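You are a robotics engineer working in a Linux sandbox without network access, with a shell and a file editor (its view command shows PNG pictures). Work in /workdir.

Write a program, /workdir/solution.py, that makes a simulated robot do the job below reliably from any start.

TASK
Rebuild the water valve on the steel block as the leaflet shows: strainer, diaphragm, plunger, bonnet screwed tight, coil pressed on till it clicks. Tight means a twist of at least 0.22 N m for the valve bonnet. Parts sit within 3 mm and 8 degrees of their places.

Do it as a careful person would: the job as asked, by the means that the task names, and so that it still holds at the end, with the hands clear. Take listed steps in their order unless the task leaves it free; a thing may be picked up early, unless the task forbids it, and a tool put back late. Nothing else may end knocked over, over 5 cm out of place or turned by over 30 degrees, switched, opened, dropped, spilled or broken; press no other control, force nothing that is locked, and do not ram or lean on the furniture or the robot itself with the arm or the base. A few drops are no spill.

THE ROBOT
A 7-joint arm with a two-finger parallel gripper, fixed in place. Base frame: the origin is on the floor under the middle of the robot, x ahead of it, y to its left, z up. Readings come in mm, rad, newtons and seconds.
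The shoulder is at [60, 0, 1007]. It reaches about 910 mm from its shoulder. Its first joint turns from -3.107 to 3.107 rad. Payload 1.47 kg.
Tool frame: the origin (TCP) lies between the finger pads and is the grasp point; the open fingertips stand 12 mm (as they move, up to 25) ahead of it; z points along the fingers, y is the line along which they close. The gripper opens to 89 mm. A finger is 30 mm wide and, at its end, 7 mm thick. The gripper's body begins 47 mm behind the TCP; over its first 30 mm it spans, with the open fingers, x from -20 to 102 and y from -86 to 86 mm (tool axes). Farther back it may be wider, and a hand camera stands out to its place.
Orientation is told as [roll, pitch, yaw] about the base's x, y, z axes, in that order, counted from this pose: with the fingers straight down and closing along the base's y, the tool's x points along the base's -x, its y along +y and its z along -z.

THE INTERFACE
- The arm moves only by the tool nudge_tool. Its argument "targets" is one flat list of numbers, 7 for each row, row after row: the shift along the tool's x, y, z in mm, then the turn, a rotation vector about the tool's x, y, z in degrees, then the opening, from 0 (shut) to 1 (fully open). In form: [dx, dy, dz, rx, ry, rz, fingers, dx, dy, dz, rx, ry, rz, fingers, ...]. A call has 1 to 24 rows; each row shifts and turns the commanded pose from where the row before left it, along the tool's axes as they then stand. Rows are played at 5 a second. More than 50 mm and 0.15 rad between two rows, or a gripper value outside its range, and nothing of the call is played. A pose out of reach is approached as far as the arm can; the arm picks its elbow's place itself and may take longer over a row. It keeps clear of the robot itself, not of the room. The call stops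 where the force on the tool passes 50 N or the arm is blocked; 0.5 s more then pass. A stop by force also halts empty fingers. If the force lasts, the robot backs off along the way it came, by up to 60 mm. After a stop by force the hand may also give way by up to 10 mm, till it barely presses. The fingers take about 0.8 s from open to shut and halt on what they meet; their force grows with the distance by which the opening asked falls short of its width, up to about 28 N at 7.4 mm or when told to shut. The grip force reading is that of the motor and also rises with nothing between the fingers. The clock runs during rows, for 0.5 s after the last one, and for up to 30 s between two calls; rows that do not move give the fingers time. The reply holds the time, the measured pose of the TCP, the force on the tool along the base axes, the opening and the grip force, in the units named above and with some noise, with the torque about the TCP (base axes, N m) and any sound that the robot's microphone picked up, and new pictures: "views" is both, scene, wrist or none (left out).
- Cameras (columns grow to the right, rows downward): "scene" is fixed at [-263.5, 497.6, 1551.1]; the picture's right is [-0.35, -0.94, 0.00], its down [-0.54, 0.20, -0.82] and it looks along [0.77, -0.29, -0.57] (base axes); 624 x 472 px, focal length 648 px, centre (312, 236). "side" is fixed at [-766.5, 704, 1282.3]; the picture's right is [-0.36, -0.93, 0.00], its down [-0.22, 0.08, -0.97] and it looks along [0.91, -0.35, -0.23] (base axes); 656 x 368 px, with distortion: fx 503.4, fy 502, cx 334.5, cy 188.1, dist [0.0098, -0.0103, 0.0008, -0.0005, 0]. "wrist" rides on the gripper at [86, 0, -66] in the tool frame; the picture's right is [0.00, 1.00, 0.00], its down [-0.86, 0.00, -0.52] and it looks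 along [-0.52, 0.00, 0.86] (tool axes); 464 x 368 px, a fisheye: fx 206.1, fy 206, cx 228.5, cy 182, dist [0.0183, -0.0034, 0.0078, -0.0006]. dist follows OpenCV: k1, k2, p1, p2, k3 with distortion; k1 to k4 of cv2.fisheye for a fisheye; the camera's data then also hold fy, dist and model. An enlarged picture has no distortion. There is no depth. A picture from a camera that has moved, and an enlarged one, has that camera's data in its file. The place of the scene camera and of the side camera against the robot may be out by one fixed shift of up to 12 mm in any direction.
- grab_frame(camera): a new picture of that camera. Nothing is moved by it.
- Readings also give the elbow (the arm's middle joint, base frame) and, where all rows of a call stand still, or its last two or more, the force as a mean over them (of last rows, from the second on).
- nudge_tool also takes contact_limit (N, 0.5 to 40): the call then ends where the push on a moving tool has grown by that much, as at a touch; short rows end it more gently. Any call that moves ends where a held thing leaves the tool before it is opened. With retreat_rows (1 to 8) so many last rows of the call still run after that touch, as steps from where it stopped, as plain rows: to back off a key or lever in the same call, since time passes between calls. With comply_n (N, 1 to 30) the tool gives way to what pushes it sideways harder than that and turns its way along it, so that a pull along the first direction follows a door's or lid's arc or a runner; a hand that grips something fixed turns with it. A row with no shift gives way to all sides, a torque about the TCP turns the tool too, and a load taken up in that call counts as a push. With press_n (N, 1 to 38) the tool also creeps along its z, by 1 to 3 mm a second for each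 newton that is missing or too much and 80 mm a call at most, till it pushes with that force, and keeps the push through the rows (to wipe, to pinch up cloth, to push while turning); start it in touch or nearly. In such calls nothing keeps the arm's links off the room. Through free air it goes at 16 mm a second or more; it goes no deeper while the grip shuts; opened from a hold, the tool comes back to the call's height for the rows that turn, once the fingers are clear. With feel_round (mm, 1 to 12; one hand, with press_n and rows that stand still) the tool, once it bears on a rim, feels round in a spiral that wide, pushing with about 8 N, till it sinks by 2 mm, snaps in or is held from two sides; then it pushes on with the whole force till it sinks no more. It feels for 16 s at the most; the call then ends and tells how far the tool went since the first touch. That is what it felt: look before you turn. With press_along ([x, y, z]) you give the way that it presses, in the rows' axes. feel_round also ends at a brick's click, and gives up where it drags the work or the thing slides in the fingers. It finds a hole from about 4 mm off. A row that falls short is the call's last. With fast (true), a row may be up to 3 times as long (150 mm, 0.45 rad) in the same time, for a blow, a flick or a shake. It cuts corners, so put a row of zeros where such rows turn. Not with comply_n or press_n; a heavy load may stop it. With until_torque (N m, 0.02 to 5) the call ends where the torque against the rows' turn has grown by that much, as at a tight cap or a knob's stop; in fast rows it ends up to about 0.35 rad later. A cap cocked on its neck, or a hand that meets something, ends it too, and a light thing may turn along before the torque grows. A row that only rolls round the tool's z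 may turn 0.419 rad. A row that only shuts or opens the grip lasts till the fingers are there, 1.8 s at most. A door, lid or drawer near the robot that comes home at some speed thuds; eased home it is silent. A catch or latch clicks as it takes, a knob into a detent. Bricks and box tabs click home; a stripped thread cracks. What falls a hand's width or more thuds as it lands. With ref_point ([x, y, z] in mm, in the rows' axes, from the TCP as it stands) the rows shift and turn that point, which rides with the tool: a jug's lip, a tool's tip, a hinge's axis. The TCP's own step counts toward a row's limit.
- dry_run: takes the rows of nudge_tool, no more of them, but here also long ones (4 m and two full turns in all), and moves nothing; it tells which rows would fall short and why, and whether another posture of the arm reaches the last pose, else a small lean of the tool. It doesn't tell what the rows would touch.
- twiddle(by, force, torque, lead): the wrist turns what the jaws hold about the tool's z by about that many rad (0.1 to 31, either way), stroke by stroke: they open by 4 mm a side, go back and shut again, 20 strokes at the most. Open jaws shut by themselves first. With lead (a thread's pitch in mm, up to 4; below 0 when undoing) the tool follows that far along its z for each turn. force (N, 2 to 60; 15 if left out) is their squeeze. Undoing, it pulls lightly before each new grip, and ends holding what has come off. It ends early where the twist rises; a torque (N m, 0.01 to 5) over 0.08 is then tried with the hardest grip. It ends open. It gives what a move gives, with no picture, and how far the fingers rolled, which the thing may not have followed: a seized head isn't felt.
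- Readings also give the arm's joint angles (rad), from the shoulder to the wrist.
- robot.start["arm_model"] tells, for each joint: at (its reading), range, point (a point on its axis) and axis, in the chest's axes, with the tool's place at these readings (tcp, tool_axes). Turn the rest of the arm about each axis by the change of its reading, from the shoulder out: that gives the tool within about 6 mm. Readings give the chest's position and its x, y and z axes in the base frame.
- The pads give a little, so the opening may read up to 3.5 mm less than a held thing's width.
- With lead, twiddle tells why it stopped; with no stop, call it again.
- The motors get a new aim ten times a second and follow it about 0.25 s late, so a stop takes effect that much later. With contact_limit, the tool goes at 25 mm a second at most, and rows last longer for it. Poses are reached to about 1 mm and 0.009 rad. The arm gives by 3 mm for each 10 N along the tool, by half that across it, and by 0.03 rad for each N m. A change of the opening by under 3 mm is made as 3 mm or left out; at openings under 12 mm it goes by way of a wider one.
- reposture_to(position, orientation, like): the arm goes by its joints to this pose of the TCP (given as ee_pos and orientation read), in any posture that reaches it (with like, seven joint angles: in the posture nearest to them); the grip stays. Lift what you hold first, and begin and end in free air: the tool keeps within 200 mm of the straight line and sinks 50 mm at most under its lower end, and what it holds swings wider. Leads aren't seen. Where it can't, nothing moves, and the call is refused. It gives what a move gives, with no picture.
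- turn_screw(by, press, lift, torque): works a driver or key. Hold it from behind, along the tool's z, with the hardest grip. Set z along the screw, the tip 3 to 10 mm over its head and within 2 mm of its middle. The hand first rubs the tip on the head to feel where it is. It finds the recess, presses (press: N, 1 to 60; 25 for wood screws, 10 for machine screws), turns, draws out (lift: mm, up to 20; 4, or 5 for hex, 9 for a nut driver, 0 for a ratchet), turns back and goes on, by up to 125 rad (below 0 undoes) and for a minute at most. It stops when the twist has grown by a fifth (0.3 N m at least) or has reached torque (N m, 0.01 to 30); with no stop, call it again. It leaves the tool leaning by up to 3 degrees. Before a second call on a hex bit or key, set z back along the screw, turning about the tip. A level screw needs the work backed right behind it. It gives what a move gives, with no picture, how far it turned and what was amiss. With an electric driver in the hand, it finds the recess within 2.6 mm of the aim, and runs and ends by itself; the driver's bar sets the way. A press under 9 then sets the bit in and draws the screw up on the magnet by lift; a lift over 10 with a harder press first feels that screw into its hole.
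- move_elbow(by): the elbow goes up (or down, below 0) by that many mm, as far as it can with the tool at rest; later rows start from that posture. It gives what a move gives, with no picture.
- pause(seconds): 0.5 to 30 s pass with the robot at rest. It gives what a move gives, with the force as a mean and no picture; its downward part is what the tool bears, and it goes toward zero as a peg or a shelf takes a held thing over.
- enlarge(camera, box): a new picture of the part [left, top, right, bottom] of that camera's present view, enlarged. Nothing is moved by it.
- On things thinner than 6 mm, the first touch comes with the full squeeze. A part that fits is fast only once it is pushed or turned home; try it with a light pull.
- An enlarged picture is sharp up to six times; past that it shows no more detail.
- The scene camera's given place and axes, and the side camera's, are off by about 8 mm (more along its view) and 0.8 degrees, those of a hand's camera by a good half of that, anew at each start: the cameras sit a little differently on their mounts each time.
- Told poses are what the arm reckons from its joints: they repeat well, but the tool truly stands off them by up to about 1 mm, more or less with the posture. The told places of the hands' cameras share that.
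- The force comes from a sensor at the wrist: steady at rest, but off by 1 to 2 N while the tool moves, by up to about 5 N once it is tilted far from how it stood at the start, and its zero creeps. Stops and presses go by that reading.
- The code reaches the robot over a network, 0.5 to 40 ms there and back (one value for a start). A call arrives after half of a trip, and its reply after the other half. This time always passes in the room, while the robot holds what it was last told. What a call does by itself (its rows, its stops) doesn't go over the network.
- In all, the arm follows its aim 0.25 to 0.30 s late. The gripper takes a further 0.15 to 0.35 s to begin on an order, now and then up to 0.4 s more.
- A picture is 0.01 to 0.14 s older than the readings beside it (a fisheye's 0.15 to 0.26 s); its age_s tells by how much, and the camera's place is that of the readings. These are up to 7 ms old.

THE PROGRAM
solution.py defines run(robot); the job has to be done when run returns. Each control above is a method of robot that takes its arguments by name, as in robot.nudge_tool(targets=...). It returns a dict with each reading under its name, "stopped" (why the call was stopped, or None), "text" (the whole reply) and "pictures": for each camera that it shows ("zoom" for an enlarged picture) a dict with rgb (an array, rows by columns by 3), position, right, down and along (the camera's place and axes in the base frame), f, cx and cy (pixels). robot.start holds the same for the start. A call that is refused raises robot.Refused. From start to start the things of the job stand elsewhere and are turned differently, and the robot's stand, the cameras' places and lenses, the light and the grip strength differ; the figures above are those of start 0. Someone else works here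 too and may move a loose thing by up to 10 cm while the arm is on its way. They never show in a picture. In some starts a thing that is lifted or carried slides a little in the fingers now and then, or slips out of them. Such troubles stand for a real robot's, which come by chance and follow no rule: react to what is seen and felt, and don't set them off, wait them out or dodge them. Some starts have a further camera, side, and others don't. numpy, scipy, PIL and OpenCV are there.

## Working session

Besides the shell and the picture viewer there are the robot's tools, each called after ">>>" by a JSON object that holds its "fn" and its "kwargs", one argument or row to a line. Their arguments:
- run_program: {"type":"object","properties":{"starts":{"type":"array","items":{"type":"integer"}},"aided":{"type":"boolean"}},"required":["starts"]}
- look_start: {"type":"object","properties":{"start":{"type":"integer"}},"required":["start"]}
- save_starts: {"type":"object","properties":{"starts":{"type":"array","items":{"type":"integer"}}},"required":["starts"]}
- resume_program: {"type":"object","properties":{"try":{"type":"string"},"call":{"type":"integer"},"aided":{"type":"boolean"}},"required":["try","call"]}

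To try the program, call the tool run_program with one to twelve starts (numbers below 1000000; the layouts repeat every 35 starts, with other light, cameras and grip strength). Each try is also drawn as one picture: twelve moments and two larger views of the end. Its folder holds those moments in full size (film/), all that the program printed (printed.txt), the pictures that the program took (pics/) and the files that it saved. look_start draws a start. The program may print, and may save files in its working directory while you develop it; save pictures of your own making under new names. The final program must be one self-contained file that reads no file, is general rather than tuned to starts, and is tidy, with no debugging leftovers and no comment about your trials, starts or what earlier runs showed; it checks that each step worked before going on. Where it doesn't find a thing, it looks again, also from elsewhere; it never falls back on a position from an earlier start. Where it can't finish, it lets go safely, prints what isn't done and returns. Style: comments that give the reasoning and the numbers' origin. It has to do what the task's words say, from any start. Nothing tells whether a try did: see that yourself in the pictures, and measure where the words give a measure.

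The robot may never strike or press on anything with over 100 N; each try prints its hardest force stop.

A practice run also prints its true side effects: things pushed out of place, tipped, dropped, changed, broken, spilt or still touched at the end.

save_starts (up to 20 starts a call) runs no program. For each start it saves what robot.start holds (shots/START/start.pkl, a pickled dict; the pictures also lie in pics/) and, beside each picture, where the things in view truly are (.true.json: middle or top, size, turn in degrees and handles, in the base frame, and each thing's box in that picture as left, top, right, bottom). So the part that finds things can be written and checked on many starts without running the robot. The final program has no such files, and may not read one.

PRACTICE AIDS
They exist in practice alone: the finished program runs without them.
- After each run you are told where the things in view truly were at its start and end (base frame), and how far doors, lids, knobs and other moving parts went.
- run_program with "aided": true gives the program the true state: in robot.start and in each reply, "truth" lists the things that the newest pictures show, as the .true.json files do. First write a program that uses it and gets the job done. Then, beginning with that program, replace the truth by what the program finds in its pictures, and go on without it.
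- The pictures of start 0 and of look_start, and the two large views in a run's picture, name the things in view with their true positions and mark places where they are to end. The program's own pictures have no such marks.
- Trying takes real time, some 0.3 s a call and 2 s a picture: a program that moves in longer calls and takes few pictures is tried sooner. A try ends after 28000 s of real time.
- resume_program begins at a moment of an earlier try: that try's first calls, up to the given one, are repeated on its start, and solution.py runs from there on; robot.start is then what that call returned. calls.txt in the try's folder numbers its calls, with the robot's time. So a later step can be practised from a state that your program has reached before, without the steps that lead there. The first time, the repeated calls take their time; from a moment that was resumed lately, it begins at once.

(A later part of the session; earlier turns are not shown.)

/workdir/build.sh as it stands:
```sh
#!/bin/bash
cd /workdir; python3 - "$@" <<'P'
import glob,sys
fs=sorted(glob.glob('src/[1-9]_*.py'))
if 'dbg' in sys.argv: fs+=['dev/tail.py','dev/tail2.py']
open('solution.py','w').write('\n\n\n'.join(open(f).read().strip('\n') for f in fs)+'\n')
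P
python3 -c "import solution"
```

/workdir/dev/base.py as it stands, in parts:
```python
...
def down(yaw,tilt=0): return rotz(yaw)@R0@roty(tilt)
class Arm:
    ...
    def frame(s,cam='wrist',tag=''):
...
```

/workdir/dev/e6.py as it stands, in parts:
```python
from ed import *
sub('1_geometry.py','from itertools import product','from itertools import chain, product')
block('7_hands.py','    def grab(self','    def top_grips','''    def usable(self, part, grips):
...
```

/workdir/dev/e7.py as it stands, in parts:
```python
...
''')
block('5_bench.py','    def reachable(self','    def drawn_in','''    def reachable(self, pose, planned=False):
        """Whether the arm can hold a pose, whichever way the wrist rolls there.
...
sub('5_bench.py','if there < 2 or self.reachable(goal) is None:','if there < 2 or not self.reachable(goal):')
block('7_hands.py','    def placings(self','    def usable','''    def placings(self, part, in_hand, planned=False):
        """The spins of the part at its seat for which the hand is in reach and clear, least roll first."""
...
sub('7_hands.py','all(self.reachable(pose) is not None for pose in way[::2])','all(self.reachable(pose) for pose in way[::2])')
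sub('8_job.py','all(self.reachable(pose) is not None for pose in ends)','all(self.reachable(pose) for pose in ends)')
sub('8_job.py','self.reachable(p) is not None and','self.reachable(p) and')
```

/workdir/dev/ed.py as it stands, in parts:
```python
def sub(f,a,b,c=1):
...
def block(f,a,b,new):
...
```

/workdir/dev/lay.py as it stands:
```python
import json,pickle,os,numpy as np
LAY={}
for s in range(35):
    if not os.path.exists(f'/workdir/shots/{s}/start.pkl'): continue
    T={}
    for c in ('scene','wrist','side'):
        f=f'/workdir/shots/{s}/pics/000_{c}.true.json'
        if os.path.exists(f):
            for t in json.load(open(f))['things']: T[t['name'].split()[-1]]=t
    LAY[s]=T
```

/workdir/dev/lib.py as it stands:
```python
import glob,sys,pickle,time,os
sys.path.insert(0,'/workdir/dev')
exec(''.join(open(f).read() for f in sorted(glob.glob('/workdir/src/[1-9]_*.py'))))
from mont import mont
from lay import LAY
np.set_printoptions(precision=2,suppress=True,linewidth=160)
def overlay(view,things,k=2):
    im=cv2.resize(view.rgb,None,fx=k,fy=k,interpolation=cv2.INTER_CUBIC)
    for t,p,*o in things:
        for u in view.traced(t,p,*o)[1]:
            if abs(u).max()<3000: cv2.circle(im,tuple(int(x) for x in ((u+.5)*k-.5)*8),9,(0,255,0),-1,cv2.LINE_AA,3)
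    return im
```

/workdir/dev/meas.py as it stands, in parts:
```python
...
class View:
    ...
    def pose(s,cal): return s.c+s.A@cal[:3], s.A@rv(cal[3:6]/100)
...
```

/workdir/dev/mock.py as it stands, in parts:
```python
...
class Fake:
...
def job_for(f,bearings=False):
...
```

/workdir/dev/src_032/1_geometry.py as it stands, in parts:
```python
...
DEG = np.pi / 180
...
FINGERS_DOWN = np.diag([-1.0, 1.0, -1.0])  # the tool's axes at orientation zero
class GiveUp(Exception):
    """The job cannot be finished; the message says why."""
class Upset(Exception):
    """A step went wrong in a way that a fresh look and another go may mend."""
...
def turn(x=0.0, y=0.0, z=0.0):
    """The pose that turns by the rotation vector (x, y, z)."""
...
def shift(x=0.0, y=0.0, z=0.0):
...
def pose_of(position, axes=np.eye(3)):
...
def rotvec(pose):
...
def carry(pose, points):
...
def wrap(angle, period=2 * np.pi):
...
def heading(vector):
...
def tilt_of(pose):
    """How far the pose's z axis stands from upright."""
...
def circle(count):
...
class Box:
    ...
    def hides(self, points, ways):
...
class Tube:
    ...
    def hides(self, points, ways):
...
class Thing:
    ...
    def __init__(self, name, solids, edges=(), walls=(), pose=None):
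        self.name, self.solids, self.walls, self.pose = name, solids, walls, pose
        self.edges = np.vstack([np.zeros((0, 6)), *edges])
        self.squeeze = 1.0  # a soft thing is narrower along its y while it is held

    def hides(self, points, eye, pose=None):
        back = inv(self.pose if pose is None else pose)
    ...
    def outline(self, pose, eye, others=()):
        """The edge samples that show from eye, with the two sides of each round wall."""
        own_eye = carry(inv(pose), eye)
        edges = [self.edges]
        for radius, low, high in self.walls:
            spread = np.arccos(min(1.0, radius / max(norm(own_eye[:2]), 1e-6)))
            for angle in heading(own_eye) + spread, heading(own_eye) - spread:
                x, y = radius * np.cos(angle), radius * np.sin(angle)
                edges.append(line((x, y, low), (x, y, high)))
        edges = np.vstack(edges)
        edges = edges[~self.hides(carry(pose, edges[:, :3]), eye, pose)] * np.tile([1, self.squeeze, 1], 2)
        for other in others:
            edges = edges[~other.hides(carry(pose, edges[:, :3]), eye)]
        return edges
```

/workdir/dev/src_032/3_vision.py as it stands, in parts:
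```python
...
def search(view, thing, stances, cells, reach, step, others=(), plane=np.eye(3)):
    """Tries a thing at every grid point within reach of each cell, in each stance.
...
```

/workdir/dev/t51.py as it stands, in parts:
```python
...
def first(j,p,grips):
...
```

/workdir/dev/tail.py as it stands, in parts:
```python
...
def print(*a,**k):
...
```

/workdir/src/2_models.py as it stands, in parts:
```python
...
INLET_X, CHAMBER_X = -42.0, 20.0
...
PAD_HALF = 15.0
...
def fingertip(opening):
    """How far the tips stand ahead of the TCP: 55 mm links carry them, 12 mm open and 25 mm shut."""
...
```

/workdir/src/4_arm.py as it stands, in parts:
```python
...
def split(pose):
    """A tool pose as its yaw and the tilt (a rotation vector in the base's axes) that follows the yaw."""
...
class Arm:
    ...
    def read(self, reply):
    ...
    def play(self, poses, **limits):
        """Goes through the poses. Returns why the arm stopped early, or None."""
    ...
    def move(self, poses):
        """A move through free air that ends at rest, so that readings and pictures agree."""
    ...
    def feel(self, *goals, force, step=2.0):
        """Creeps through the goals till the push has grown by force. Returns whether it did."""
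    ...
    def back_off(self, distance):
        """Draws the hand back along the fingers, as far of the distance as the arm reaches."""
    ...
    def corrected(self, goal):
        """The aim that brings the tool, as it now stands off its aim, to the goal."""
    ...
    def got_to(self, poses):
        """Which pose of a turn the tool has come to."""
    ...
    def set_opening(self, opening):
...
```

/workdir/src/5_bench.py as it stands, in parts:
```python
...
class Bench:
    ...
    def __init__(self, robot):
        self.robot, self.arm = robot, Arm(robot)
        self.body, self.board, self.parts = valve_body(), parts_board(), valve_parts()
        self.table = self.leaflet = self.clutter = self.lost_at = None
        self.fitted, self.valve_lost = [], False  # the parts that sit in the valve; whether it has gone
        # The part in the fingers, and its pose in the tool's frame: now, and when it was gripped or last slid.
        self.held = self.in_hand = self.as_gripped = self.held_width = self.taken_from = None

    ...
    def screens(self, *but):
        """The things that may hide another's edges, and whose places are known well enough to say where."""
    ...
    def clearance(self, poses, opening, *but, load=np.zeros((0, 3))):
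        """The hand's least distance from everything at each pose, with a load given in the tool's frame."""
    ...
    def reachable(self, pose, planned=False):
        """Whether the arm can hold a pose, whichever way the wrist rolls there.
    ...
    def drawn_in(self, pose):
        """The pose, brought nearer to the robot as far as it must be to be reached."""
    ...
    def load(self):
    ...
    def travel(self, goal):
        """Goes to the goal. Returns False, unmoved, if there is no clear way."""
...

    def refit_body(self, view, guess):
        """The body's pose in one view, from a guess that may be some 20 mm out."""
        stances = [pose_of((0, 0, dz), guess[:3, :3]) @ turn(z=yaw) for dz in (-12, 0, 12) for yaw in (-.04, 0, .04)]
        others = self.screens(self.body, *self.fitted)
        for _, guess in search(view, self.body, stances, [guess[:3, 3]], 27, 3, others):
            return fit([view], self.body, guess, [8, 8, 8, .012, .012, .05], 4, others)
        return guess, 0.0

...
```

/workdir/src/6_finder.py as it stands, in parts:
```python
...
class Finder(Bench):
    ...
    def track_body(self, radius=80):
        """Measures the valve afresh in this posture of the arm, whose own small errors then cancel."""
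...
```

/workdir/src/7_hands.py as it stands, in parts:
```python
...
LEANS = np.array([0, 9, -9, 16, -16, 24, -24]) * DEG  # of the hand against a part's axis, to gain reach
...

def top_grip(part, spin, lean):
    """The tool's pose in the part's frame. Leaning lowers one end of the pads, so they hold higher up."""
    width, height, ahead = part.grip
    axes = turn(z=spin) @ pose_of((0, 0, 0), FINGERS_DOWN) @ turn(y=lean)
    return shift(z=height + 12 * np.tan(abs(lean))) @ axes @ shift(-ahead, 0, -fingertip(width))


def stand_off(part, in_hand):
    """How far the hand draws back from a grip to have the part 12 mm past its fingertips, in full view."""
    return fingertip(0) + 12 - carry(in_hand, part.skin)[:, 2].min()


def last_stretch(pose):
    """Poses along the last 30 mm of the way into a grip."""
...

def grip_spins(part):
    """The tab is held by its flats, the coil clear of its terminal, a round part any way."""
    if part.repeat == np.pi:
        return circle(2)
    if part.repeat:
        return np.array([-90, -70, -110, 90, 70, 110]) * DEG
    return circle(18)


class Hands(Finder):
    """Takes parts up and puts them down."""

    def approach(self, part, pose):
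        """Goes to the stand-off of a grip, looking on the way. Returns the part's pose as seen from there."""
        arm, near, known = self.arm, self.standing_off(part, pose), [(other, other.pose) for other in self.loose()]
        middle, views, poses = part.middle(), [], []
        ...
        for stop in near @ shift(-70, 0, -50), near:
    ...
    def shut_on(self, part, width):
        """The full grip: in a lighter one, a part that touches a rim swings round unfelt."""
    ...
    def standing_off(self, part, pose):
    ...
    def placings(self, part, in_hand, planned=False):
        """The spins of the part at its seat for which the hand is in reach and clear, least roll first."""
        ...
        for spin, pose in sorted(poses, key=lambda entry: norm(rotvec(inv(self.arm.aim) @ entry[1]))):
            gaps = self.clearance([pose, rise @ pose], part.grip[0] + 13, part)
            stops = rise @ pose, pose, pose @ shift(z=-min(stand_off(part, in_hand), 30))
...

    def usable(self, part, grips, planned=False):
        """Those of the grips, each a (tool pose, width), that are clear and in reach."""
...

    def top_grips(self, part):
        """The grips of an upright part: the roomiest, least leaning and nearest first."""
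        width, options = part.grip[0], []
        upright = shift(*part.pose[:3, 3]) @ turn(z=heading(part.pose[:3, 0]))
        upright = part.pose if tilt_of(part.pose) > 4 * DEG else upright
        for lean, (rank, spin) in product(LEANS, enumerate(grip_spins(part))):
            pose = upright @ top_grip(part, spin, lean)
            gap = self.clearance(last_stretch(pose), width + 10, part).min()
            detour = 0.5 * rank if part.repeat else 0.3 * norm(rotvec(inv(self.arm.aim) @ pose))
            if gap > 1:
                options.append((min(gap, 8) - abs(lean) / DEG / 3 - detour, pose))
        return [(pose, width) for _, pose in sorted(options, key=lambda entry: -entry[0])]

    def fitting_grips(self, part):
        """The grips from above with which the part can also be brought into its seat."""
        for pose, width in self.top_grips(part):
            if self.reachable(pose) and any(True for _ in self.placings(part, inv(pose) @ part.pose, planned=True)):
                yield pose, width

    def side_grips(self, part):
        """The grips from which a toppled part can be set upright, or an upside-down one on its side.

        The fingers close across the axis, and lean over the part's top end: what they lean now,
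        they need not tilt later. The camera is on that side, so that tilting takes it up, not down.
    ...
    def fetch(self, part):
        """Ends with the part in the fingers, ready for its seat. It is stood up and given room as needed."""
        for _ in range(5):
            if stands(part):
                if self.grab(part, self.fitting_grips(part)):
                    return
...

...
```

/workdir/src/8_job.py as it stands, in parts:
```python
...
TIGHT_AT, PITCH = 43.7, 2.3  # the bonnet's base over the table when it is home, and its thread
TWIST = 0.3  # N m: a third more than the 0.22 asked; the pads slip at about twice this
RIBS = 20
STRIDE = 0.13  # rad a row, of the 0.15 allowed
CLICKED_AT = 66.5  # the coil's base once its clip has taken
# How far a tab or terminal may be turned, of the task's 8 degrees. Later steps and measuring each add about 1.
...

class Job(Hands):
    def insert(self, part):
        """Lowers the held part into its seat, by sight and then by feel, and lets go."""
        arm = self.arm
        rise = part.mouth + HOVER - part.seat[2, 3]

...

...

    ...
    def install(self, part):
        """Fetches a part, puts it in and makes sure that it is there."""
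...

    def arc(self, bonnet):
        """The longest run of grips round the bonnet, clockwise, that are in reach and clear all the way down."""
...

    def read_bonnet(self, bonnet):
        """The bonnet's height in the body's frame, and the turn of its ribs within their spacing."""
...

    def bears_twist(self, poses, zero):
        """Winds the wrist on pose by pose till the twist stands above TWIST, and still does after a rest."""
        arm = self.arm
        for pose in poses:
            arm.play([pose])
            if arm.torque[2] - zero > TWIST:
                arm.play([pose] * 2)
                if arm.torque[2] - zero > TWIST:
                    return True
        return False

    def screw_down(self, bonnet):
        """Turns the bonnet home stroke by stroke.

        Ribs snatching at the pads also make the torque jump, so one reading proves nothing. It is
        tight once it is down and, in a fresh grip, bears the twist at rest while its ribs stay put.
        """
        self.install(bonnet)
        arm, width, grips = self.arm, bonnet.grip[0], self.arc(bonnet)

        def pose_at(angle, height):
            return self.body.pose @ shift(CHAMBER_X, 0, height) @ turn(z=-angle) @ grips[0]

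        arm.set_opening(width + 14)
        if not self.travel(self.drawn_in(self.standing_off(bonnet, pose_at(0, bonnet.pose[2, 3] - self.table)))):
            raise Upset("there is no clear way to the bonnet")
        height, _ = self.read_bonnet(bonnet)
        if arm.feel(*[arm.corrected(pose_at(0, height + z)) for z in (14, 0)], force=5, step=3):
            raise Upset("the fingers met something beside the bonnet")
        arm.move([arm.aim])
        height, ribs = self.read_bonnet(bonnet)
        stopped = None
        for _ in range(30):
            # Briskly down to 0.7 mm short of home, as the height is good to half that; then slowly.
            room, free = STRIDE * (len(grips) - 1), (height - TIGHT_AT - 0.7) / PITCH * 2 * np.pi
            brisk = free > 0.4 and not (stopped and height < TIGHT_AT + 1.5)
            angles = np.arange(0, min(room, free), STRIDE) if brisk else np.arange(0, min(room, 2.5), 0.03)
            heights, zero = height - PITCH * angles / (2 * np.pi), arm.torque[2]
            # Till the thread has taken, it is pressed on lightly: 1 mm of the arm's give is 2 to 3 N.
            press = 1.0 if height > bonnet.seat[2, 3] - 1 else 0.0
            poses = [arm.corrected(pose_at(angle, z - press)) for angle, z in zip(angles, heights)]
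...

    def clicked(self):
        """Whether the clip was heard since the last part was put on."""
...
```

```bash
cd /workdir && grep -h "MOVED.* body" runs/*/dbg.txt | cut -c1-150 | head -40; grep -c "" /dev/null; ls runs/*/dbg.txt | wc -l; ls runs/*/log.pkl | wc -l; du -sh runs; df -h /workdir | tail -1; cat dev/mock.py
```

```text
MOVED [38] body [674.0, 230.0, 778.0] -> [686.0, 172.0, 778.0] t0 tcp [629.9, 145.8, 854.0]
MOVED [40] body [658.0, 166.0, 778.0] -> [749.0, 149.0, 778.0] t0 tcp [620.7, 87.2, 861.8]
MOVED [42] body [664.0, 173.0, 778.0] -> [736.0, 159.0, 778.0] t0 tcp [625.5, 96.6, 858.6]
MOVED [36] body [728.0, 217.0, 778.0] -> [783.0, 212.0, 778.0] t0 tcp [672.0, 126.6, 856.1]
MOVED [42] body [631.0, 205.0, 778.0] -> [680.0, 231.0, 778.0] t0 tcp [595.6, 134.3, 860.2]
MOVED [40] body [673.0, 251.0, 778.0] -> [721.0, 229.0, 778.0] t0 tcp [624.1, 178.2, 857.6]
MOVED [45] body [705.0, 280.0, 778.0] -> [685.0, 228.0, 778.0] t0 tcp [665.5, 204.7, 857.1]
MOVED [38] body [654.0, 301.0, 778.0] -> [713.0, 292.0, 778.0] t0 tcp [614.2, 206.7, 861.1]
MOVED [63] body [669.0, 195.0, 778.0] -> [757.0, 175.0, 778.0] t0 tcp [511.2, 265.5, 844.6]
MOVED [30] body [721.0, 209.0, 778.0] -> [788.0, 221.0, 778.0] t0 tcp [662.7, 246.9, 869.2]
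MOVED [38] body [678.0, 272.0, 778.0] -> [729.0, 291.0, 778.0] t0 tcp [663.4, 202.8, 884.1]
MOVED [42] body [729.0, 291.0, 778.0] -> [739.0, 295.0, 778.0] t0 tcp [652.1, 228.8, 888.0]
MOVED [39] body [311.0, 561.0, 778.0] -> [354.0, 593.0, 778.0] t0 tcp [335.0, 459.6, 854.0]
MOVED [41] body [614.0, 325.0, 778.0] -> [684.0, 296.0, 778.0] t0 tcp [639.9, 217.1, 849.4]
MOVED [42] body [684.0, 296.0, 778.0] -> [704.0, 289.0, 778.0] t0 tcp [640.2, 217.3, 849.9]
0
91
118
13G	runs
/dev/vda        252G   14G   68G  18% /
# crude kinematic stand-in for the simulator: smoke tests and planning tests only
exec(open('/workdir/dev/lib.py').read())
import copy
CEN=dict(strainer=(0,0,13.3),diaphragm=(0,0,10),plunger=(0,0,14),bonnet=(0,0,28),coil=(0,3,14))
COL=dict(strainer=(40,70,170),diaphragm=(35,35,35),plunger=(150,150,150),bonnet=(120,125,130),coil=(190,30,30))
class Fake:
    class Refused(Exception): pass
    def __init__(s,n):
        s.start=pickle.load(open(f'/workdir/shots/{n}/start.pkl','rb')); T=LAY[n]; s.t=0
        a=Arm(s); s.j=a.joints; s.q=a.angles; s.pose=a.tool; s.mount=a.mount; s.lens=a.lens; s.w=88.7; s.held=None; s.tq=0; s.hook=None; s.calls=0
        s.body=valve_body(); s.board=parts_board(); s.parts=valve_parts(); s.seated=[]; s.minc=99
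        s.body.pose=shift(*T['body']['centre'][:2],750)@turn(z=T['body']['yaw']*DEG)
        if 'board' in T: s.board.pose=shift(*T['board']['centre'][:2],750)@turn(z=T['board']['yaw']*DEG)
        else:
            b=next(b for b in (find_board(View(s.start['pictures'][c]),750) for c in ('wrist','scene','side') if c in s.start['pictures']) if b is not None); s.board.pose=b
        l=T.get('leaflet'); s.leaflet=l and Thing('leaflet',[Box((-210,210),(0,310),(-130,3))],pose=shift(*l['centre'][:2],750)@turn(z=l['yaw']*DEG)@shift(0,-100,0)@turn(x=60*DEG))
        for p in s.parts:
            t=T[p.name]; s.put(p,t['centre'],t['yaw']*DEG,t['tilt'])
    def ground(s,c): return Finder.ground(type('x',(),dict(board=s.board,body=s.body,table=750)),np.array(c,float))
    def put(s,p,c,yaw,tilt,spin=0): p.pose=shift(*c[:2],s.ground(c))@p.resting(turn(z=yaw)@turn(y=tilt*DEG)@turn(z=spin))
    def reply(s,stop=None,**k):
        e=Rotation.from_matrix(s.pose[:3,:3]@FINGERS_DOWN).as_euler('xyz')
        return dict(t=s.t,ee_pos=s.pose[:3,3].tolist(),orientation=e.tolist(),width=s.w,ft_torque=[0,0,s.tq],stopped=stop,**{'joint angles':s.q.tolist()},**k)
    def between_pads(s):
        for p in s.parts[::-1]:
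            P=carry(inv(s.pose)@p.pose,p.skin); m=(abs(P[:,0])<15)&(P[:,2]<fingertip(min(s.w,46)))&(abs(P[:,1])<s.w/2+1)
            if m.sum()>2: return p,np.ptp(P[m,1])
        return None,0
    def nudge_tool(s,targets,contact_limit=None,until_torque=None):
        rows=np.reshape(targets,(-1,7)); assert len(rows)<=24; s.calls+=1; heard=''
        for r in rows:
            s.t+=.2; assert norm(r[:3])<=50 and (norm(r[3:6])*DEG<=.15), r
            new=s.pose@nudged([*r[:3],*r[3:6]*DEG]); w=r[6]*88.7; assert 0<=r[6]<=1
            if s.hook:
                st=s.hook(s)
                if st: return s.reply(st)
            if s.held and w>s.w+1:
                p=s.held; s.held=None; s.tq=0; p.squeeze=1; s.settle(p)
            if not s.held and w<s.w:
                p,pw=s.between_pads()
                if p and w<pw: s.held=p; s.inh=inv(s.pose)@p.pose; s.w=pw*(.55 if p.soft else 1); p.squeeze=.55 if p.soft else 1; s.inh=s.inh@turn(z=heading(s.inh[1,:2])-np.pi/2) if p.soft else s.inh
            if not s.held: s.w=w
            sol=s.j.solve(s.q,new)
            if sol is None: print('FAKE: out of reach',new[:3,3]); return s.reply('out of reach')
            p=s.held; coil=s.parts[4]
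            if p and p.name=='bonnet' and p in s.seated and abs(r[5])>.1 and abs(r[2])<3:
                z=p.pose[2,3]-abs(r[5])/360*2.3
                if z<750+43.7: s.tq=.5; s.pose,s.q=new,sol[0]; return s.reply('torque' if until_torque else None)
                p.pose[2,3]=z
            elif p:
                pp=new@s.inh; low=carry(pp,p.skin)[:,2].min(); home=s.body.pose@p.seat
                fl=home[2,3] if norm((pp-home)[:2,3])<4 else s.ground(p.middle(pp))
                if low<fl-.3 and new[2,3]<s.pose[2,3]-.01:
                    new=shift(z=fl-low)@new; p.pose=new@s.inh; s.pose=new
                    return s.reply('the force on the tool changed by as much as was asked' if contact_limit else 'force 50')
                p.pose=pp
                if p in s.seated and low>fl+3: s.seated.remove(p)
            elif contact_limit and coil in s.seated and abs(s.w-18.5)<1 and coil.distance(carry(new,hand_skin(s.w))).min()<0:
                if contact_limit>20: heard='snap'; coil.pose[2,3]=816.5
                return s.reply('the force on the tool changed by as much as was asked',heard=heard)
            s.pose,s.q=new,sol[0]
            if (abs(s.q[[0,2,4,6]])>3.1).any(): print('FAKE: joint limit',s.q)
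            pts=carry(new,hand_skin(s.w))
            for t in [s.body,s.board,s.leaflet,*s.parts]:
                if t and t is not s.held and t.distance(pts).min()<-1.5: print('FAKE: hand in',t.name,round(s.t),round(t.distance(pts).min(),1))
        s.t+=.5; return s.reply()
    def move_elbow(s,by):
        for _ in range(60):
            tool,pts,ax=s.j.forward(s.q); J=np.c_[np.cross(ax,tool[:3,3]-pts),250*ax].T; n=np.linalg.svd(J)[2][-1]
            c=[s.j.solve(s.q+k*.05*n,s.pose) for k in (1,-1)]; c=[x for x in c if x and x[1][0][2]>pts[3][2]+.02]
            if not c: break
            s.q=max(c,key=lambda x:x[1][0][2])[0]
        return s.reply()
    def settle(s,p):
        home=s.body.pose@p.seat
        if p in s.seated: return
        if norm((p.pose-home)[:2,3])<3: p.pose=shift(*home[:3,3])@turn(z=heading(p.pose[:3,0])); s.seated.append(p)
        elif tilt_of(p.pose)<p.rights+.1: s.put(p,p.middle(),heading(p.pose[:3,0]),0)
        else: s.put(p,p.middle(),heading(p.pose[:3,2]),min(p.tips,key=lambda t:abs(t*DEG-tilt_of(p.pose))))
    def render(s,pic,size):
        K=2; pic['rgb']=np.zeros((size[1],size[0],3),np.uint8); v=View(pic); im=np.full((size[1]*K,size[0]*K,3),205,np.uint8)
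        hand=Thing('f',finger_boxes(s.w)+HAND_BOXES[:1],pose=s.pose)
        px=lambda P:np.clip((v.project(P)+.5)*K-.5,-9000,9000)
        things=[s.board,s.body]+sorted(s.parts,key=lambda p:-norm(p.middle()-v.eye))
        for t in things+[hand]:
            c={'board':(200,140,80),'valve body':(110,115,120),'f':(25,25,25)}.get(t.name) or COL[t.name]
            for k,so in enumerate(t.solids):
                P=carry(t.pose,so.surface(8.)*[1,t.squeeze,1])
                if (carry(inv(v.camera),P)[:,2]<5).any(): continue
                if t is s.body and k: c=(170,165,150)
                if t in s.seated and t.name in('strainer','diaphragm'): continue
                cv2.fillConvexPoly(im,cv2.convexHull(np.round(px(P)).astype(np.int32)),c)
        for t in things[1:]:
            e=t.outline(t.pose,v.eye,[o for o in things[1:]+[hand] if o is not t]); L=3.1 if t is s.body else 1.1
            if not len(e): continue
            e=e[carry(inv(v.camera)@t.pose,e[:,:3])[:,2]>5]
            L=np.where(np.abs(e[:,2])>17,1.1,L)[:,None]
            a,b=px(carry(t.pose,e[:,:3]-L*e[:,3:])),px(carry(t.pose,e[:,:3]+L*e[:,3:]))
            n=unit((b-a)[:,::-1]*(1,-1))*1.5
            for u,w,m in zip(a,b,n):
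                for sg,c in((1,(250,250,250)),(-1,(0,0,0))): cv2.line(im,tuple(int(x) for x in (u+sg*m)*8),tuple(int(x) for x in (w+sg*m)*8),c,2,cv2.LINE_AA,3)
        pic['rgb']=cv2.resize(im,size,interpolation=cv2.INTER_AREA); return pic
    def cam(s,C,**k): return dict(position=C[:3,3],right=C[:3,0],down=C[:3,1],along=C[:3,2],**k)
    def grab_frame(s,camera):
        if camera!='wrist': return s.reply(pictures={camera:s.start['pictures'][camera]})
        p=dict(s.start['pictures']['wrist']); p.update(s.cam(s.pose@s.mount))
        return s.reply(pictures=dict(wrist=s.render(p,(464,368))))
    def enlarge(s,camera,box):
        assert 0<=box[0]<box[2]<=464 and 0<=box[1]<box[3]<=368,box
        C=s.pose@s.mount; z=s.lens.rays(np.array([(box[0]+box[2])/2,(box[1]+box[3])/2]))@s.lens.camera[:3,:3]
        x=unit(np.cross([0,1,0],z)); C=C@pose_of((0,0,0),np.c_[x,np.cross(z,x),z])
        s.lastpic=s.render(s.cam(C,f=232/np.tan((box[2]-box[0])/2/206),cx=232,cy=232),(464,464))
        return s.reply(pictures=dict(zoom=s.lastpic))
def job_for(f,bearings=False):
    j=Job(f); j.leaflet=f.leaflet; j.map_obstacles=lambda p:None
    if not bearings:
        j.table=750; j.board.pose=f.board.pose.copy(); j.body.pose=f.body.pose.copy(); j.get_bearings=lambda:None
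    return j
if __name__=='__main__':
    for n in map(int,sys.argv[1:]):
        f=Fake(n); j=job_for(f,True); t=time.time()
        j.read_bonnet=(lambda rb:lambda b:(rb(b)[0],0.))(j.read_bonnet)
        try: j.rebuild(); print(n,'done',f.t,f.calls,time.time()-t,[p.name for p in f.seated])
        except GiveUp as e: print(n,'gave up',e); j.let_go_safely(); cv2.imwrite('/workdir/v/a.png',f.lastpic['rgb'][...,::-1])
```

```bash
cd /workdir && ls shots | tr '\n' ' '; python3 - <<'P'
import json,glob,numpy as np
seen=set()
for s in sorted(int(x.split('/')[1]) for x in glob.glob('shots/*')):
    T={}
    for f in glob.glob(f'shots/{s}/pics/*.true.json'):
        d=json.load(open(f))
        for t in (d if isinstance(d,list) else d.get('things',d.get('truth',[]))): T[t['name']]=t
    b=[t for n,t in T.items() if 'body' in n]; bo=[t for n,t in T.items() if 'board' in n]
    if b and bo:
        c=np.array(b[0]['centre']); k=tuple(c)
        if k in seen: continue
        seen.add(k); print(s,c,b[0]['yaw'],'r %.0f bearing %.0f'%(np.hypot(c[0]-60,c[1]),np.degrees(np.arctan2(c[1],c[0]-60))),'board',bo[0]['centre'],'r %.0f'%np.hypot(bo[0]['centre'][0]-60,bo[0]['centre'][1]))
P
```

```text
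0 1 10 11 12 13 14 15 16 17 18 19 2 21 22 23 24 25 26 27 28 29 3 30 31 32 33 34 4 5 6 7 8 9 0 [711.  86. 778.] 113.0 r 657 bearing 8 board [495.0, 130.0, 757.0] r 454
1 [729.  97. 778.] -161.0 r 676 bearing 8 board [487.0, 110.0, 757.0] r 441
3 [721. 209. 778.] 137.0 r 693 bearing 18 board [488.0, 226.0, 757.0] r 484
6 [712. 124. 778.] 167.0 r 664 bearing 11 board [493.0, 128.0, 757.0] r 452
7 [673. 251. 778.] -48.0 r 662 bearing 22 board [441.0, 209.0, 757.0] r 435
8 [672. 249. 778.] 61.0 r 661 bearing 22 board [446.0, 258.0, 757.0] r 464
10 [705. 280. 778.] -86.0 r 703 bearing 23 board [504.0, 240.0, 757.0] r 505
12 [657. 321. 778.] -105.0 r 678 bearing 28 board [445.0, 280.0, 757.0] r 476
13 [654. 301. 778.] 117.0 r 666 bearing 27 board [439.0, 269.0, 757.0] r 465
14 [634. 327. 778.] 101.0 r 661 bearing 30 board [445.0, 280.0, 757.0] r 476
15 [629. 255. 778.] 65.0 r 624 bearing 24 board [413.0, 316.0, 757.0] r 474
16 [650. 173. 778.] 77.0 r 615 bearing 16 board [432.0, 178.0, 757.0] r 412
17 [624. 241. 778.] -125.0 r 613 bearing 23 board [395.0, 280.0, 757.0] r 437
18 [625. 314. 778.] -110.0 r 646 bearing 29 board [400.0, 304.0, 757.0] r 456
19 [680. 122. 778.] 155.0 r 632 bearing 11 board [445.0, 154.0, 757.0] r 415
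21 [710. 150. 778.] 71.0 r 667 bearing 13 board [498.0, 177.0, 757.0] r 472
22 [658. 166. 778.] 176.0 r 621 bearing 16 board [440.0, 144.0, 757.0] r 406
23 [635. 318. 778.] -42.0 r 657 bearing 29 board [396.0, 290.0, 757.0] r 444
24 [664. 173. 778.] -173.0 r 628 bearing 16 board [441.0, 193.0, 757.0] r 427
25 [311. 561. 778.] 74.0 r 615 bearing 66 board [366.0, 342.0, 757.0] r 459
26 [684. 205. 778.] 91.0 r 657 bearing 18 board [490.0, 221.0, 757.0] r 483
27 [669. 195. 778.] -6.0 r 639 bearing 18 board [445.0, 230.0, 757.0] r 448
28 [691. 311. 778.] -82.0 r 703 bearing 26 board [487.0, 277.0, 757.0] r 509
30 [713. 294. 778.] -179.0 r 716 bearing 24 board [501.0, 211.0, 757.0] r 489
31 [463. 362. 778.] -79.0 r 542 bearing 42 board [499.0, 150.0, 757.0] r 464
32 [651. 178. 778.] 180.0 r 617 bearing 17 board [449.0, 188.0, 757.0] r 432
33 [631. 205. 778.] -150.0 r 607 bearing 20 board [398.0, 262.0, 757.0] r 428
```

```bash
cd /workdir && cp -r src dev/src_041 && cat dev/lib.py | head -30 && cat dev/ed.py && cat > dev/t62.py <<'P'
# planning coverage for a far valve
import sys; A=sys.argv[1:]; sys.argv=sys.argv[:1]
exec(open('/workdir/dev/mock.py').read().split("if __name__")[0])
n=3
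for r in map(int,A):
  for yaw in range(0,180,20):
    f=Fake(n); j=job_for(f); b=17*DEG
    j.body.pose=shift(60+r*np.cos(b),r*np.sin(b),750)@turn(z=b+yaw*DEG+np.pi*(yaw//20%2))
    for p,q in zip(j.parts,f.parts): p.pose=q.pose.copy()
    out=[]; t=time.time()
    for p in j.parts:
        g=next(iter(j.usable(p,j.fitting_grips(p))),None)
        out.append('--' if g is None else '%2.0f'%(tilt_of(g[0]@turn(y=np.pi))/DEG))
        p.pose=j.body.pose@p.seat; j.fitted.append(p)
        if p.name=='bonnet':
            try: a=j.arc(p); out.append('arc%2d/%2.0f'%(len(a),tilt_of(a[0]@turn(y=np.pi))/DEG))
            except Upset: out.append('arc  -- ')
            p.pose=j.body.pose@shift(CHAMBER_X,0,TIGHT_AT)
    top=j.body.pose@p.seat@shift(z=p.height)
    ok=[abs(lean) for lean in LEANS for spin in circle(12) if j.reachable(top@turn(z=spin)@pose_of((0,0,0),FINGERS_DOWN)@turn(y=lean)@shift(PAD_HALF*np.sign(lean),0,-fingertip(18.5)))]
    print(r,'%4d'%(yaw+180*(yaw//20%2)),*out,'press',round(min(ok)/DEG) if ok else '--','%.0fs'%(time.time()-t),flush=True)
P
./build.sh && cd dev && (timeout 560 python3 t62.py 720 760 > /tmp/a.txt & timeout 560 python3 t62.py 740 780 > /tmp/b.txt; wait); cat /tmp/a.txt /tmp/b.txt
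```

```text
import glob,sys,pickle,time,os
sys.path.insert(0,'/workdir/dev')
exec(''.join(open(f).read() for f in sorted(glob.glob('/workdir/src/[1-9]_*.py'))))
from mont import mont
from lay import LAY
np.set_printoptions(precision=2,suppress=True,linewidth=160)
def overlay(view,things,k=2):
    im=cv2.resize(view.rgb,None,fx=k,fy=k,interpolation=cv2.INTER_CUBIC)
    for t,p,*o in things:
        for u in view.traced(t,p,*o)[1]:
            if abs(u).max()<3000: cv2.circle(im,tuple(int(x) for x in ((u+.5)*k-.5)*8),9,(0,255,0),-1,cv2.LINE_AA,3)
    return im
def sub(f,a,b,c=1):
    f='/workdir/src/'+f; s=open(f).read(); assert s.count(a)>=1,(f,a); open(f,'w').write(s.replace(a,b,c))
def block(f,a,b,new):
    f='/workdir/src/'+f; s=open(f).read(); i=s.index(a); j=s.index(b,i) if b else len(s); open(f,'w').write(s[:i]+new+s[j:])
720    0 --  9  9 -- arc19/16 -- press 9 12s
720  200 --  0  0 -- arc41/ 0  0 press 0 3s
720   40 --  9  9 -- arc17/ 9 16 press 9 8s
720  240 --  0  0 -- arc41/ 0  9 press 0 3s
720   80 --  9  9 -- arc21/ 9  9 press 9 7s
720  280 --  9  9 -- arc21/ 9  9 press 9 7s
720  120 --  0  0 -- arc41/ 0  9 press 0 3s
720  320 --  9  9 -- arc17/ 9  9 press 9 8s
720  160 --  0  0 -- arc41/ 0  0 press 0 3s
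760    0 -- 16 16 -- arc14/24 -- press 24 20s
760  200 --  9  9 -- arc19/16 16 press 16 10s
760   40 -- 16 16 -- arc15/24 24 press 24 22s
760  240 --  9  9 -- arc17/16 16 press 16 10s
760   80 -- 16 16 -- arc17/24 16 press 16 15s
760  280 -- 16 16 -- arc17/24 16 press 16 14s
760  120 --  9  9 -- arc17/16 16 press 16 9s
760  320 -- 16 16 -- arc15/24 -- press 24 18s
760  160 --  9  9 -- arc19/16 16 press 16 9s
740    0 -- 16 16 -- arc17/24 -- press 16 19s
740  200 --  9  9 -- arc22/ 9  9 press 9 7s
740   40 --  9  9 -- arc17/24 16 press 16 11s
740  240 --  9  9 -- arc19/ 9  9 press 9 7s
740   80 --  9  9 -- arc18/16  9 press 16 11s
740  280 --  9  9 -- arc18/16  9 press 16 11s
740  120 --  9  9 -- arc19/ 9  9 press 9 7s
740  320 --  9  9 -- arc17/24 24 press 16 11s
740  160 --  9  9 -- arc22/ 9 16 press 9 9s
780    0 -- 24 24 -- arc11/24 -- press 24 30s
780  200 -- 16 16 -- arc17/24 24 press 16 15s
780   40 -- 24 24 -- arc11/24 24 press 24 27s
780  240 -- 16 16 -- arc15/24 16 press 16 17s
780   80 -- 16 16 -- arc13/24 24 press 24 19s
780  280 -- 16 16 -- arc13/24 24 press 24 17s
780  120 -- 16 16 -- arc15/24 16 press 16 17s
780  320 -- 24 24 -- arc11/24 -- press 24 24s
780  160 -- 16 16 -- arc17/24 24 press 16 14s
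```

```bash
cd /workdir/dev && python3 - <<'P'
from lay import LAY
print({k:(v['centre'],v['yaw'],v['tilt']) for k,v in LAY[3].items()})
P
sed -i 's/    for p,q in zip(j.parts,f.parts): p.pose=q.pose.copy()/    for p,xy in zip(j.parts,[(-60,30),(0,35),(60,30),(-50,-30),(15,-30)]): p.pose=j.board.pose@shift(*xy,BOARD_FLOOR)@turn(z=yaw*.7)/' t62.py; (timeout 560 python3 t62.py 720 760 > /tmp/a.txt & timeout 560 python3 t62.py 740 780 > /tmp/b.txt; wait); cat /tmp/a.txt /tmp/b.txt
```

```text
{'body': ([721.0, 209.0, 778.0], 137.0, 0), 'strainer': ([539.0, 317.0, 759.0], 1.0, 90), 'diaphragm': ([491.0, 273.0, 768.0], -25.0, 0), 'plunger': ([418.0, 237.0, 772.0], 79.0, 0), 'bonnet': ([511.0, 193.0, 781.0], -13.0, 90), 'coil': ([430.0, 189.0, 772.0], -27.0, 0), 'board': ([488.0, 226.0, 757.0], 171.0, 0)}
720    0  0  9  9  9 arc19/16 -- press 9 11s
720  200 16  0  0  9 arc41/ 0  0 press 0 3s
720   40  0  9  9  9 arc17/ 9 16 press 9 9s
720  240 16  0  0  9 arc41/ 0  9 press 0 3s
720   80  9  9  9  9 arc21/ 9  9 press 9 9s
720  280  9  9  9  9 arc21/ 9  9 press 9 8s
720  120 16  0  0  9 arc41/ 0  9 press 0 3s
720  320  0  9  9  9 arc17/ 9  9 press 9 8s
720  160 16  0  0  0 arc41/ 0  0 press 0 3s
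760    0  9 16 16 16 arc14/24 -- press 24 27s
760  200 24  9  9  9 arc19/16 16 press 16 10s
760   40  9 16 16 16 arc15/24 24 press 24 26s
760  240 --  9  9  9 arc17/16 16 press 16 11s
760   80 -- 16 16 16 arc17/24 16 press 16 29s
760  280 -- 16 16 16 arc17/24 16 press 16 27s
760  120 --  9  9  9 arc17/16 16 press 16 12s
760  320  9 16 16 16 arc15/24 24 press 24 30s
760  160 24  9  9  9 arc19/16 16 press 16 12s
740    0  0 16 16 16 arc17/24 -- press 16 25s
740  200 16  9  9  9 arc22/ 9  9 press 9 8s
740   40  0  9  9 16 arc17/24 24 press 16 15s
740  240 24  9  9  9 arc19/ 9  9 press 9 9s
740   80 --  9  9  9 arc18/16  9 press 16 11s
740  280 --  9  9  9 arc18/16  9 press 16 10s
740  120 24  9  9  9 arc19/ 9  9 press 9 9s
740  320  0  9  9 16 arc17/24 16 press 16 16s
740  160 16  9  9  9 arc22/ 9  9 press 9 9s
780    0  9 24 24 24 arc11/24 -- press 24 42s
780  200 -- 16 16 16 arc17/24 24 press 16 26s
780   40 16 24 24 24 arc11/24 24 press 24 47s
780  240 -- 16 16 16 arc15/24 16 press 16 29s
780   80 -- 16 16 24 arc13/24 24 press 24 37s
780  280 -- 16 16 24 arc13/24 24 press 24 32s
780  120 -- 16 16 16 arc15/24 16 press 16 27s
780  320 16 24 24 24 arc11/24 24 press 24 42s
780  160 -- 16 16 16 arc17/24 24 press 16 28s
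```

```bash
cd /workdir/dev && cat > e70.py <<'P'
from ed import *
# D: the tab by its ends
block('7_hands.py','def top_grip(part','def stand_off','''def grip_width(part, in_hand):
    """How far apart the pads stand in a grip from above: further than usual on the ends of a tab."""
    return max(part.grip[0], np.ptp(carry(in_hand, part.skin[part.skin[:, 2] > part.grip[1]])[:, 1]))


def top_grip(part, spin, lean):
    """The tool's pose in the part's frame. Leaning lowers one end of the pads, so they hold higher up."""
    _, height, ahead = part.grip
    axes = turn(z=spin) @ pose_of((0, 0, 0), FINGERS_DOWN) @ turn(y=lean)
    return shift(z=height + 12 * np.tan(abs(lean))) @ axes @ shift(-ahead, 0, -fingertip(grip_width(part, inv(axes))))


''')
block('7_hands.py','def grip_spins','class Hands','''def grip_spins(part):
    """The ways to hold a part from above, each with its drawback: a round part any way, the coil clear of its terminal.

    A hand can lean only along its pads. Where that gains no reach, the tab is held by its ends and not its flats.
    """
    if part.repeat == np.pi:
        return zip(circle(4), (0, 20, 0.5, 20))
    if part.repeat:
        return zip(np.radians([-90, -70, -110, 90, 70, 110]), np.arange(6) / 2)
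    return zip(circle(18), np.zeros(18))


''')
block('7_hands.py','    def top_grips','    def side_grips','''    def top_grips(self, part):
        """The grips of an upright part: the roomiest, least leaning and nearest first."""
        upright = shift(*part.pose[:3, 3]) @ turn(z=heading(part.pose[:3, 0]))
        upright, options = part.pose if tilt_of(part.pose) > 4 * DEG else upright, []
        for lean, (spin, drawback) in product(LEANS, grip_spins(part)):
            grip = top_grip(part, spin, lean)
            pose, width = upright @ grip, grip_width(part, inv(grip))
            gap = self.clearance(last_stretch(pose), width + 10, part).min()
            detour = 0 if part.repeat else 0.3 * norm(rotvec(inv(self.arm.aim) @ pose))
            if gap > 1:
                options.append((min(gap, 8) - abs(lean) / DEG / 3 - drawback - detour, pose, width))
        return [(pose, width) for _, pose, width in sorted(options, key=lambda entry: -entry[0])]

    def fits(self, part, grip):
        """Whether the part can be brought into its seat with the tool at this pose in the part's frame."""
        return any(True for _ in self.placings(part, inv(grip), planned=True))

    def fitting_grips(self, part):
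        for pose, width in self.top_grips(part):
            if self.reachable(pose) and self.fits(part, inv(part.pose) @ pose):
                yield pose, width

''')
sub('7_hands.py','part.grip[0] + 13, part)','grip_width(part, in_hand) + 13, part)')
sub('7_hands.py','''as needed."""
        for _ in range(5):''','''as needed."""
        if not any(self.fits(part, top_grip(part, spin, lean)) for lean in LEANS for spin, _ in grip_spins(part)):
            raise Upset(f"the seat of the {part.name} is out of reach")
        for _ in range(5):''')
P
python3 e70.py && (timeout 570 python3 t62.py 740 780 > /tmp/a.txt & timeout 570 python3 t62.py 760 800 > /tmp/b.txt; wait); cat /tmp/a.txt /tmp/b.txt
```

```text
740    0  0 16 16 16 arc17/24 -- press 16 29s
740  200 16  9  9  9 arc22/ 9  9 press 9 9s
740   40  0  9  9 16 arc17/24 24 press 16 18s
740  240 24  9  9  9 arc19/ 9  9 press 9 11s
740   80  9  9  9  9 arc18/16  9 press 16 12s
740  280  9  9  9  9 arc18/16  9 press 16 12s
740  120 24  9  9  9 arc19/ 9  9 press 9 11s
740  320  0  9  9 16 arc17/24 16 press 16 19s
740  160 16  9  9  9 arc22/ 9  9 press 9 11s
780    0  9 24 24 24 arc11/24 -- press 24 49s
780  200 -- 16 16 16 arc17/24 24 press 16 29s
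780   40 16 24 24 24 arc11/24 24 press 24 50s
780  240 24 16 16 16 arc15/24 16 press 16 31s
780   80 16 16 16 24 arc13/24 24 press 24 39s
780  280 16 16 16 24 arc13/24 24 press 24 36s
780  120 24 16 16 16 arc15/24 16 press 16 29s
780  320 16 24 24 24 arc11/24 24 press 24 44s
780  160 -- 16 16 16 arc17/24 24 press 16 28s
760    0  9 16 16 16 arc14/24 -- press 24 30s
760  200 24  9  9  9 arc19/16 16 press 16 11s
760   40  9 16 16 16 arc15/24 24 press 24 30s
760  240 24  9  9  9 arc17/16 16 press 16 13s
760   80  9 16 16 16 arc17/24 16 press 16 33s
760  280  9 16 16 16 arc17/24 16 press 16 27s
760  120 24  9  9  9 arc17/16 16 press 16 11s
760  320  9 16 16 16 arc15/24 24 press 24 33s
760  160 24  9  9  9 arc19/16 16 press 16 13s
800    0  9 24 24 -- arc  --  -- press -- 58s
800  200 -- 16 16 16 arc13/24 -- press 24 27s
800   40 16 24 24 24 arc 6/24 -- press -- 49s
800  240 -- 24 24 24 arc13/24 24 press 24 52s
800   80 24 24 24 24 arc 9/24 24 press 24 46s
800  280 24 24 24 24 arc 9/24 24 press 24 41s
800  120 -- 24 24 24 arc13/24 24 press 24 42s
800  320 16 24 24 24 arc 6/24 -- press -- 46s
```

```bash
cd /workdir/dev && cat > e71.py <<'P'
from ed import *
# C: riders
sub('1_geometry.py','''        self.squeeze = 1.0  # a soft thing is narrower along its y while it is held
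''','''        self.squeeze = 1.0  # a soft thing is narrower along its y while it is held
        self.riders = []  # things that sit on it, and so hide the same edges wherever it may have gone
''')
sub('1_geometry.py','''        for other in others:
            edges = edges[~other.hides(carry(pose, edges[:, :3]), eye)]
        return edges''','''        for other in {*others, *self.riders}:
            along = pose @ inv(self.pose) @ other.pose if other in self.riders else None
            edges = edges[~other.hides(carry(pose, edges[:, :3]), eye, along)]
        return edges''')
sub('5_bench.py','''        self.fitted, self.valve_lost = [], False  # the parts that sit in the valve; whether it has gone
''','''        self.fitted = self.body.riders  # the parts that sit in the valve
        self.valve_lost = False
''')
block('5_bench.py','    def refit_body','        for _, guess in search(view, self.body, stances, [guess','''    def refit_body(self, view, guess):
        """The body's pose in one view, from a guess that may be some 20 mm and 8 degrees out."""
        stances = [pose_of((0, 0, dz), guess[:3, :3]) @ turn(z=0.04 * k) for dz in (-12, 0, 12) for k in range(-3, 4)]
        others = self.screens(self.body)
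''')
# A, B
block('8_job.py','TWIST = 0.3','CLICKED_AT','''TWIST = 0.26  # N m: the 0.22 asked and a margin for the sensor's noise; the pads slip at about twice this
RIBS = 20
CREEP = 0.033  # rad a row near home; four of these make a brisk row, of the 0.15 allowed
''')
sub('8_job.py','''class Job(Hands):
''','''class Job(Hands):
    dragged = 0.0  # how far the screwing has turned the block, which is loose on the table

''')
block('8_job.py','    def arc(self','    def read_bonnet','''    def over_chamber(self, height):
        """A point on the bonnet's axis with the base's axes, which stay put if the block is dragged round."""
        return shift(*carry(self.body.pose, np.array([CHAMBER_X, 0, height])))

    def arc(self, bonnet):
        """The longest run of grips round the bonnet, clockwise, that are in reach and clear all the way down."""
        best, opening = [], bonnet.grip[0] + 14
        outward = heading(bonnet.pose[:3, 3] - self.arm.joints.shoulder)
        for lean in LEANS:
            grips = []
            for roll in np.arange(-2.6, 2.61, 4 * CREEP):
                grip = top_grip(bonnet, outward - np.pi - roll, lean)
                ends = [self.over_chamber(height) @ grip for height in (TIGHT_AT, bonnet.seat[2, 3] + 14)]
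                clear = self.clearance(ends, opening, bonnet).min() > 4
                grips = grips + [grip] if clear and all(self.reachable(pose) for pose in ends) else []
                best = grips if len(grips) > len(best) else best
            if len(best) > 15:
                break
        if len(best) < 6:
            raise Upset("there is no room to turn the bonnet")
        return best

''')
block('8_job.py','    def bears_twist','    def clicked','''    def bears_twist(self, poses, zero):
        """Winds the wrist on pose by pose. Returns whether the twist stood above TWIST at three rests running.

        The block slides at little more than that, so it is watched while the twist is up.
        """
        arm, twists, first = self.arm, [], heading(self.body.pose[:3, 0])
        for count, pose in enumerate(poses):
            arm.play([pose])
            twists.append(arm.torque[2] - zero)
            if count % 3 == 2 and max(twists[-3:]) > TWIST / 2:
                self.track_body()
                if abs(wrap(heading(self.body.pose[:3, 0]) - first)) > 3 * DEG:
                    break
        return any(min(twists[i - 3:i]) > TWIST for i in range(3, len(twists) + 1))

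    def stroke(self, bonnet, grips, height):
        """Grips, turns, opens and winds back. Returns whether the bonnet bore the twist from the very start."""
        arm, width, zero = self.arm, bonnet.grip[0], self.arm.torque[2]

        def pose_at(angle, z):
            return arm.corrected(self.over_chamber(z) @ turn(z=-angle) @ grips[0])

        angles = CREEP * np.arange(4 * len(grips) - 3)
        heights = height - PITCH * angles / (2 * np.pi)
        # Till the thread has taken, it is pressed on lightly: 1 mm of the arm's give is 2 to 3 N.
        press = 1.0 if height > bonnet.seat[2, 3] - 1 else 0.0
        poses = [pose_at(angle, z - press) for angle, z in zip(angles, heights)]
        self.shut_on(bonnet, width)
        # It resists over its last 0.7 mm, and the height is good to 0.6 mm. Above both, the rows are brisk.
        rows = [pose for i, pose in enumerate(poses) if i % 4 == 0 or heights[i] < TIGHT_AT + 1.3]
        stopped = arm.play(rows[1:], until_torque=0.2)
        met = arm.got_to(poses)
        # The twist that the pads pass on comes and goes with the bonnet's corners, and a snag often gives
        # way between two of them. So the wrist winds on past both: by 45 degrees.
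        bore_it = stopped and self.bears_twist(poses[met + 1:][:24], zero)
        done = arm.got_to(poses)
        arm.set_opening(width + 14)
        bonnet.pose = shift(z=heights[done] - height) @ bonnet.pose
        arm.move([pose_at(angle, heights[done]) for angle in [*angles[done:0:-4], 0]])
        return bore_it and angles[met] < 20 * DEG

    def screw_down(self, bonnet):
        """Turns the bonnet home stroke by stroke.

        Near home it can snag and bear the twist for a whole grip, and yet go on in the next. So it counts
        as tight once it is down and has borne the twist in three grips running while its ribs stayed put.
        """
        self.install(bonnet)
        arm, grips = self.arm, self.arc(bonnet)
        arm.set_opening(bonnet.grip[0] + 14)
        grip = self.over_chamber(bonnet.pose[2, 3] - self.table) @ grips[0]
        if not self.travel(self.drawn_in(self.standing_off(bonnet, grip))):
            raise Upset("there is no clear way to the bonnet")
        height, _ = self.read_bonnet(bonnet)
        if arm.feel(*[arm.corrected(self.over_chamber(height + z) @ grips[0]) for z in (14, 0)], force=5, step=3):
            raise Upset("the fingers met something beside the bonnet")
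        arm.move([arm.aim])
        (height, ribs), stood = self.read_bonnet(bonnet), 0
        for _ in range(40):
            if abs(self.dragged) > 22 * DEG:  # one more stroke could take it past the task's 30
                raise GiveUp("the block turns before the bonnet is tight")
            yaw = heading(self.body.pose[:3, 0])
            bore_it = self.stroke(bonnet, grips, height)
            before, (height, ribs) = ribs, self.read_bonnet(bonnet)
            self.dragged += wrap(heading(self.body.pose[:3, 0]) - yaw)
            # The ribs are good to 2 degrees. Within one rib's spacing, they tell how far it went.
            stood = stood + 1 if bore_it and abs(wrap(ribs - before, 2 * np.pi / RIBS)) < 4 * DEG else 0
            # If the block keeps giving way first, further grips would turn only the block.
            if height < TIGHT_AT + 1.5 and (stood >= 3 or bore_it and abs(self.dragged) > 15 * DEG):
                return arm.back_off(stand_off(bonnet, inv(grips[0])))
        raise Upset("the bonnet does not come tight")

''')
P
python3 e71.py && grep -n "STRIDE\|self.fitted = \|\.fitted" ../src/*.py; awk 'length>120{print FILENAME": "FNR}' ../src/*.py
```

```text
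../src/5_bench.py:20:        self.fitted = self.body.riders  # the parts that sit in the valve
../src/5_bench.py:85:        tops += [carry(part.pose, part.skin)[:, 2].max() for part in self.fitted]
../src/6_finder.py:20:        return [part for part in self.parts if part not in self.fitted and part is not self.held]
../src/6_finder.py:194:        for part in self.fitted:
../src/8_job.py:56:        if part in self.fitted:
../src/8_job.py:66:        self.fitted.append(part)
../src/8_job.py:105:                self.fitted.remove(bonnet)
../src/8_job.py:221:        self.fitted.remove(coil)  # how it sits is looked at again before another push
../src/8_job.py:229:            self.fitted.remove(strainer)
```

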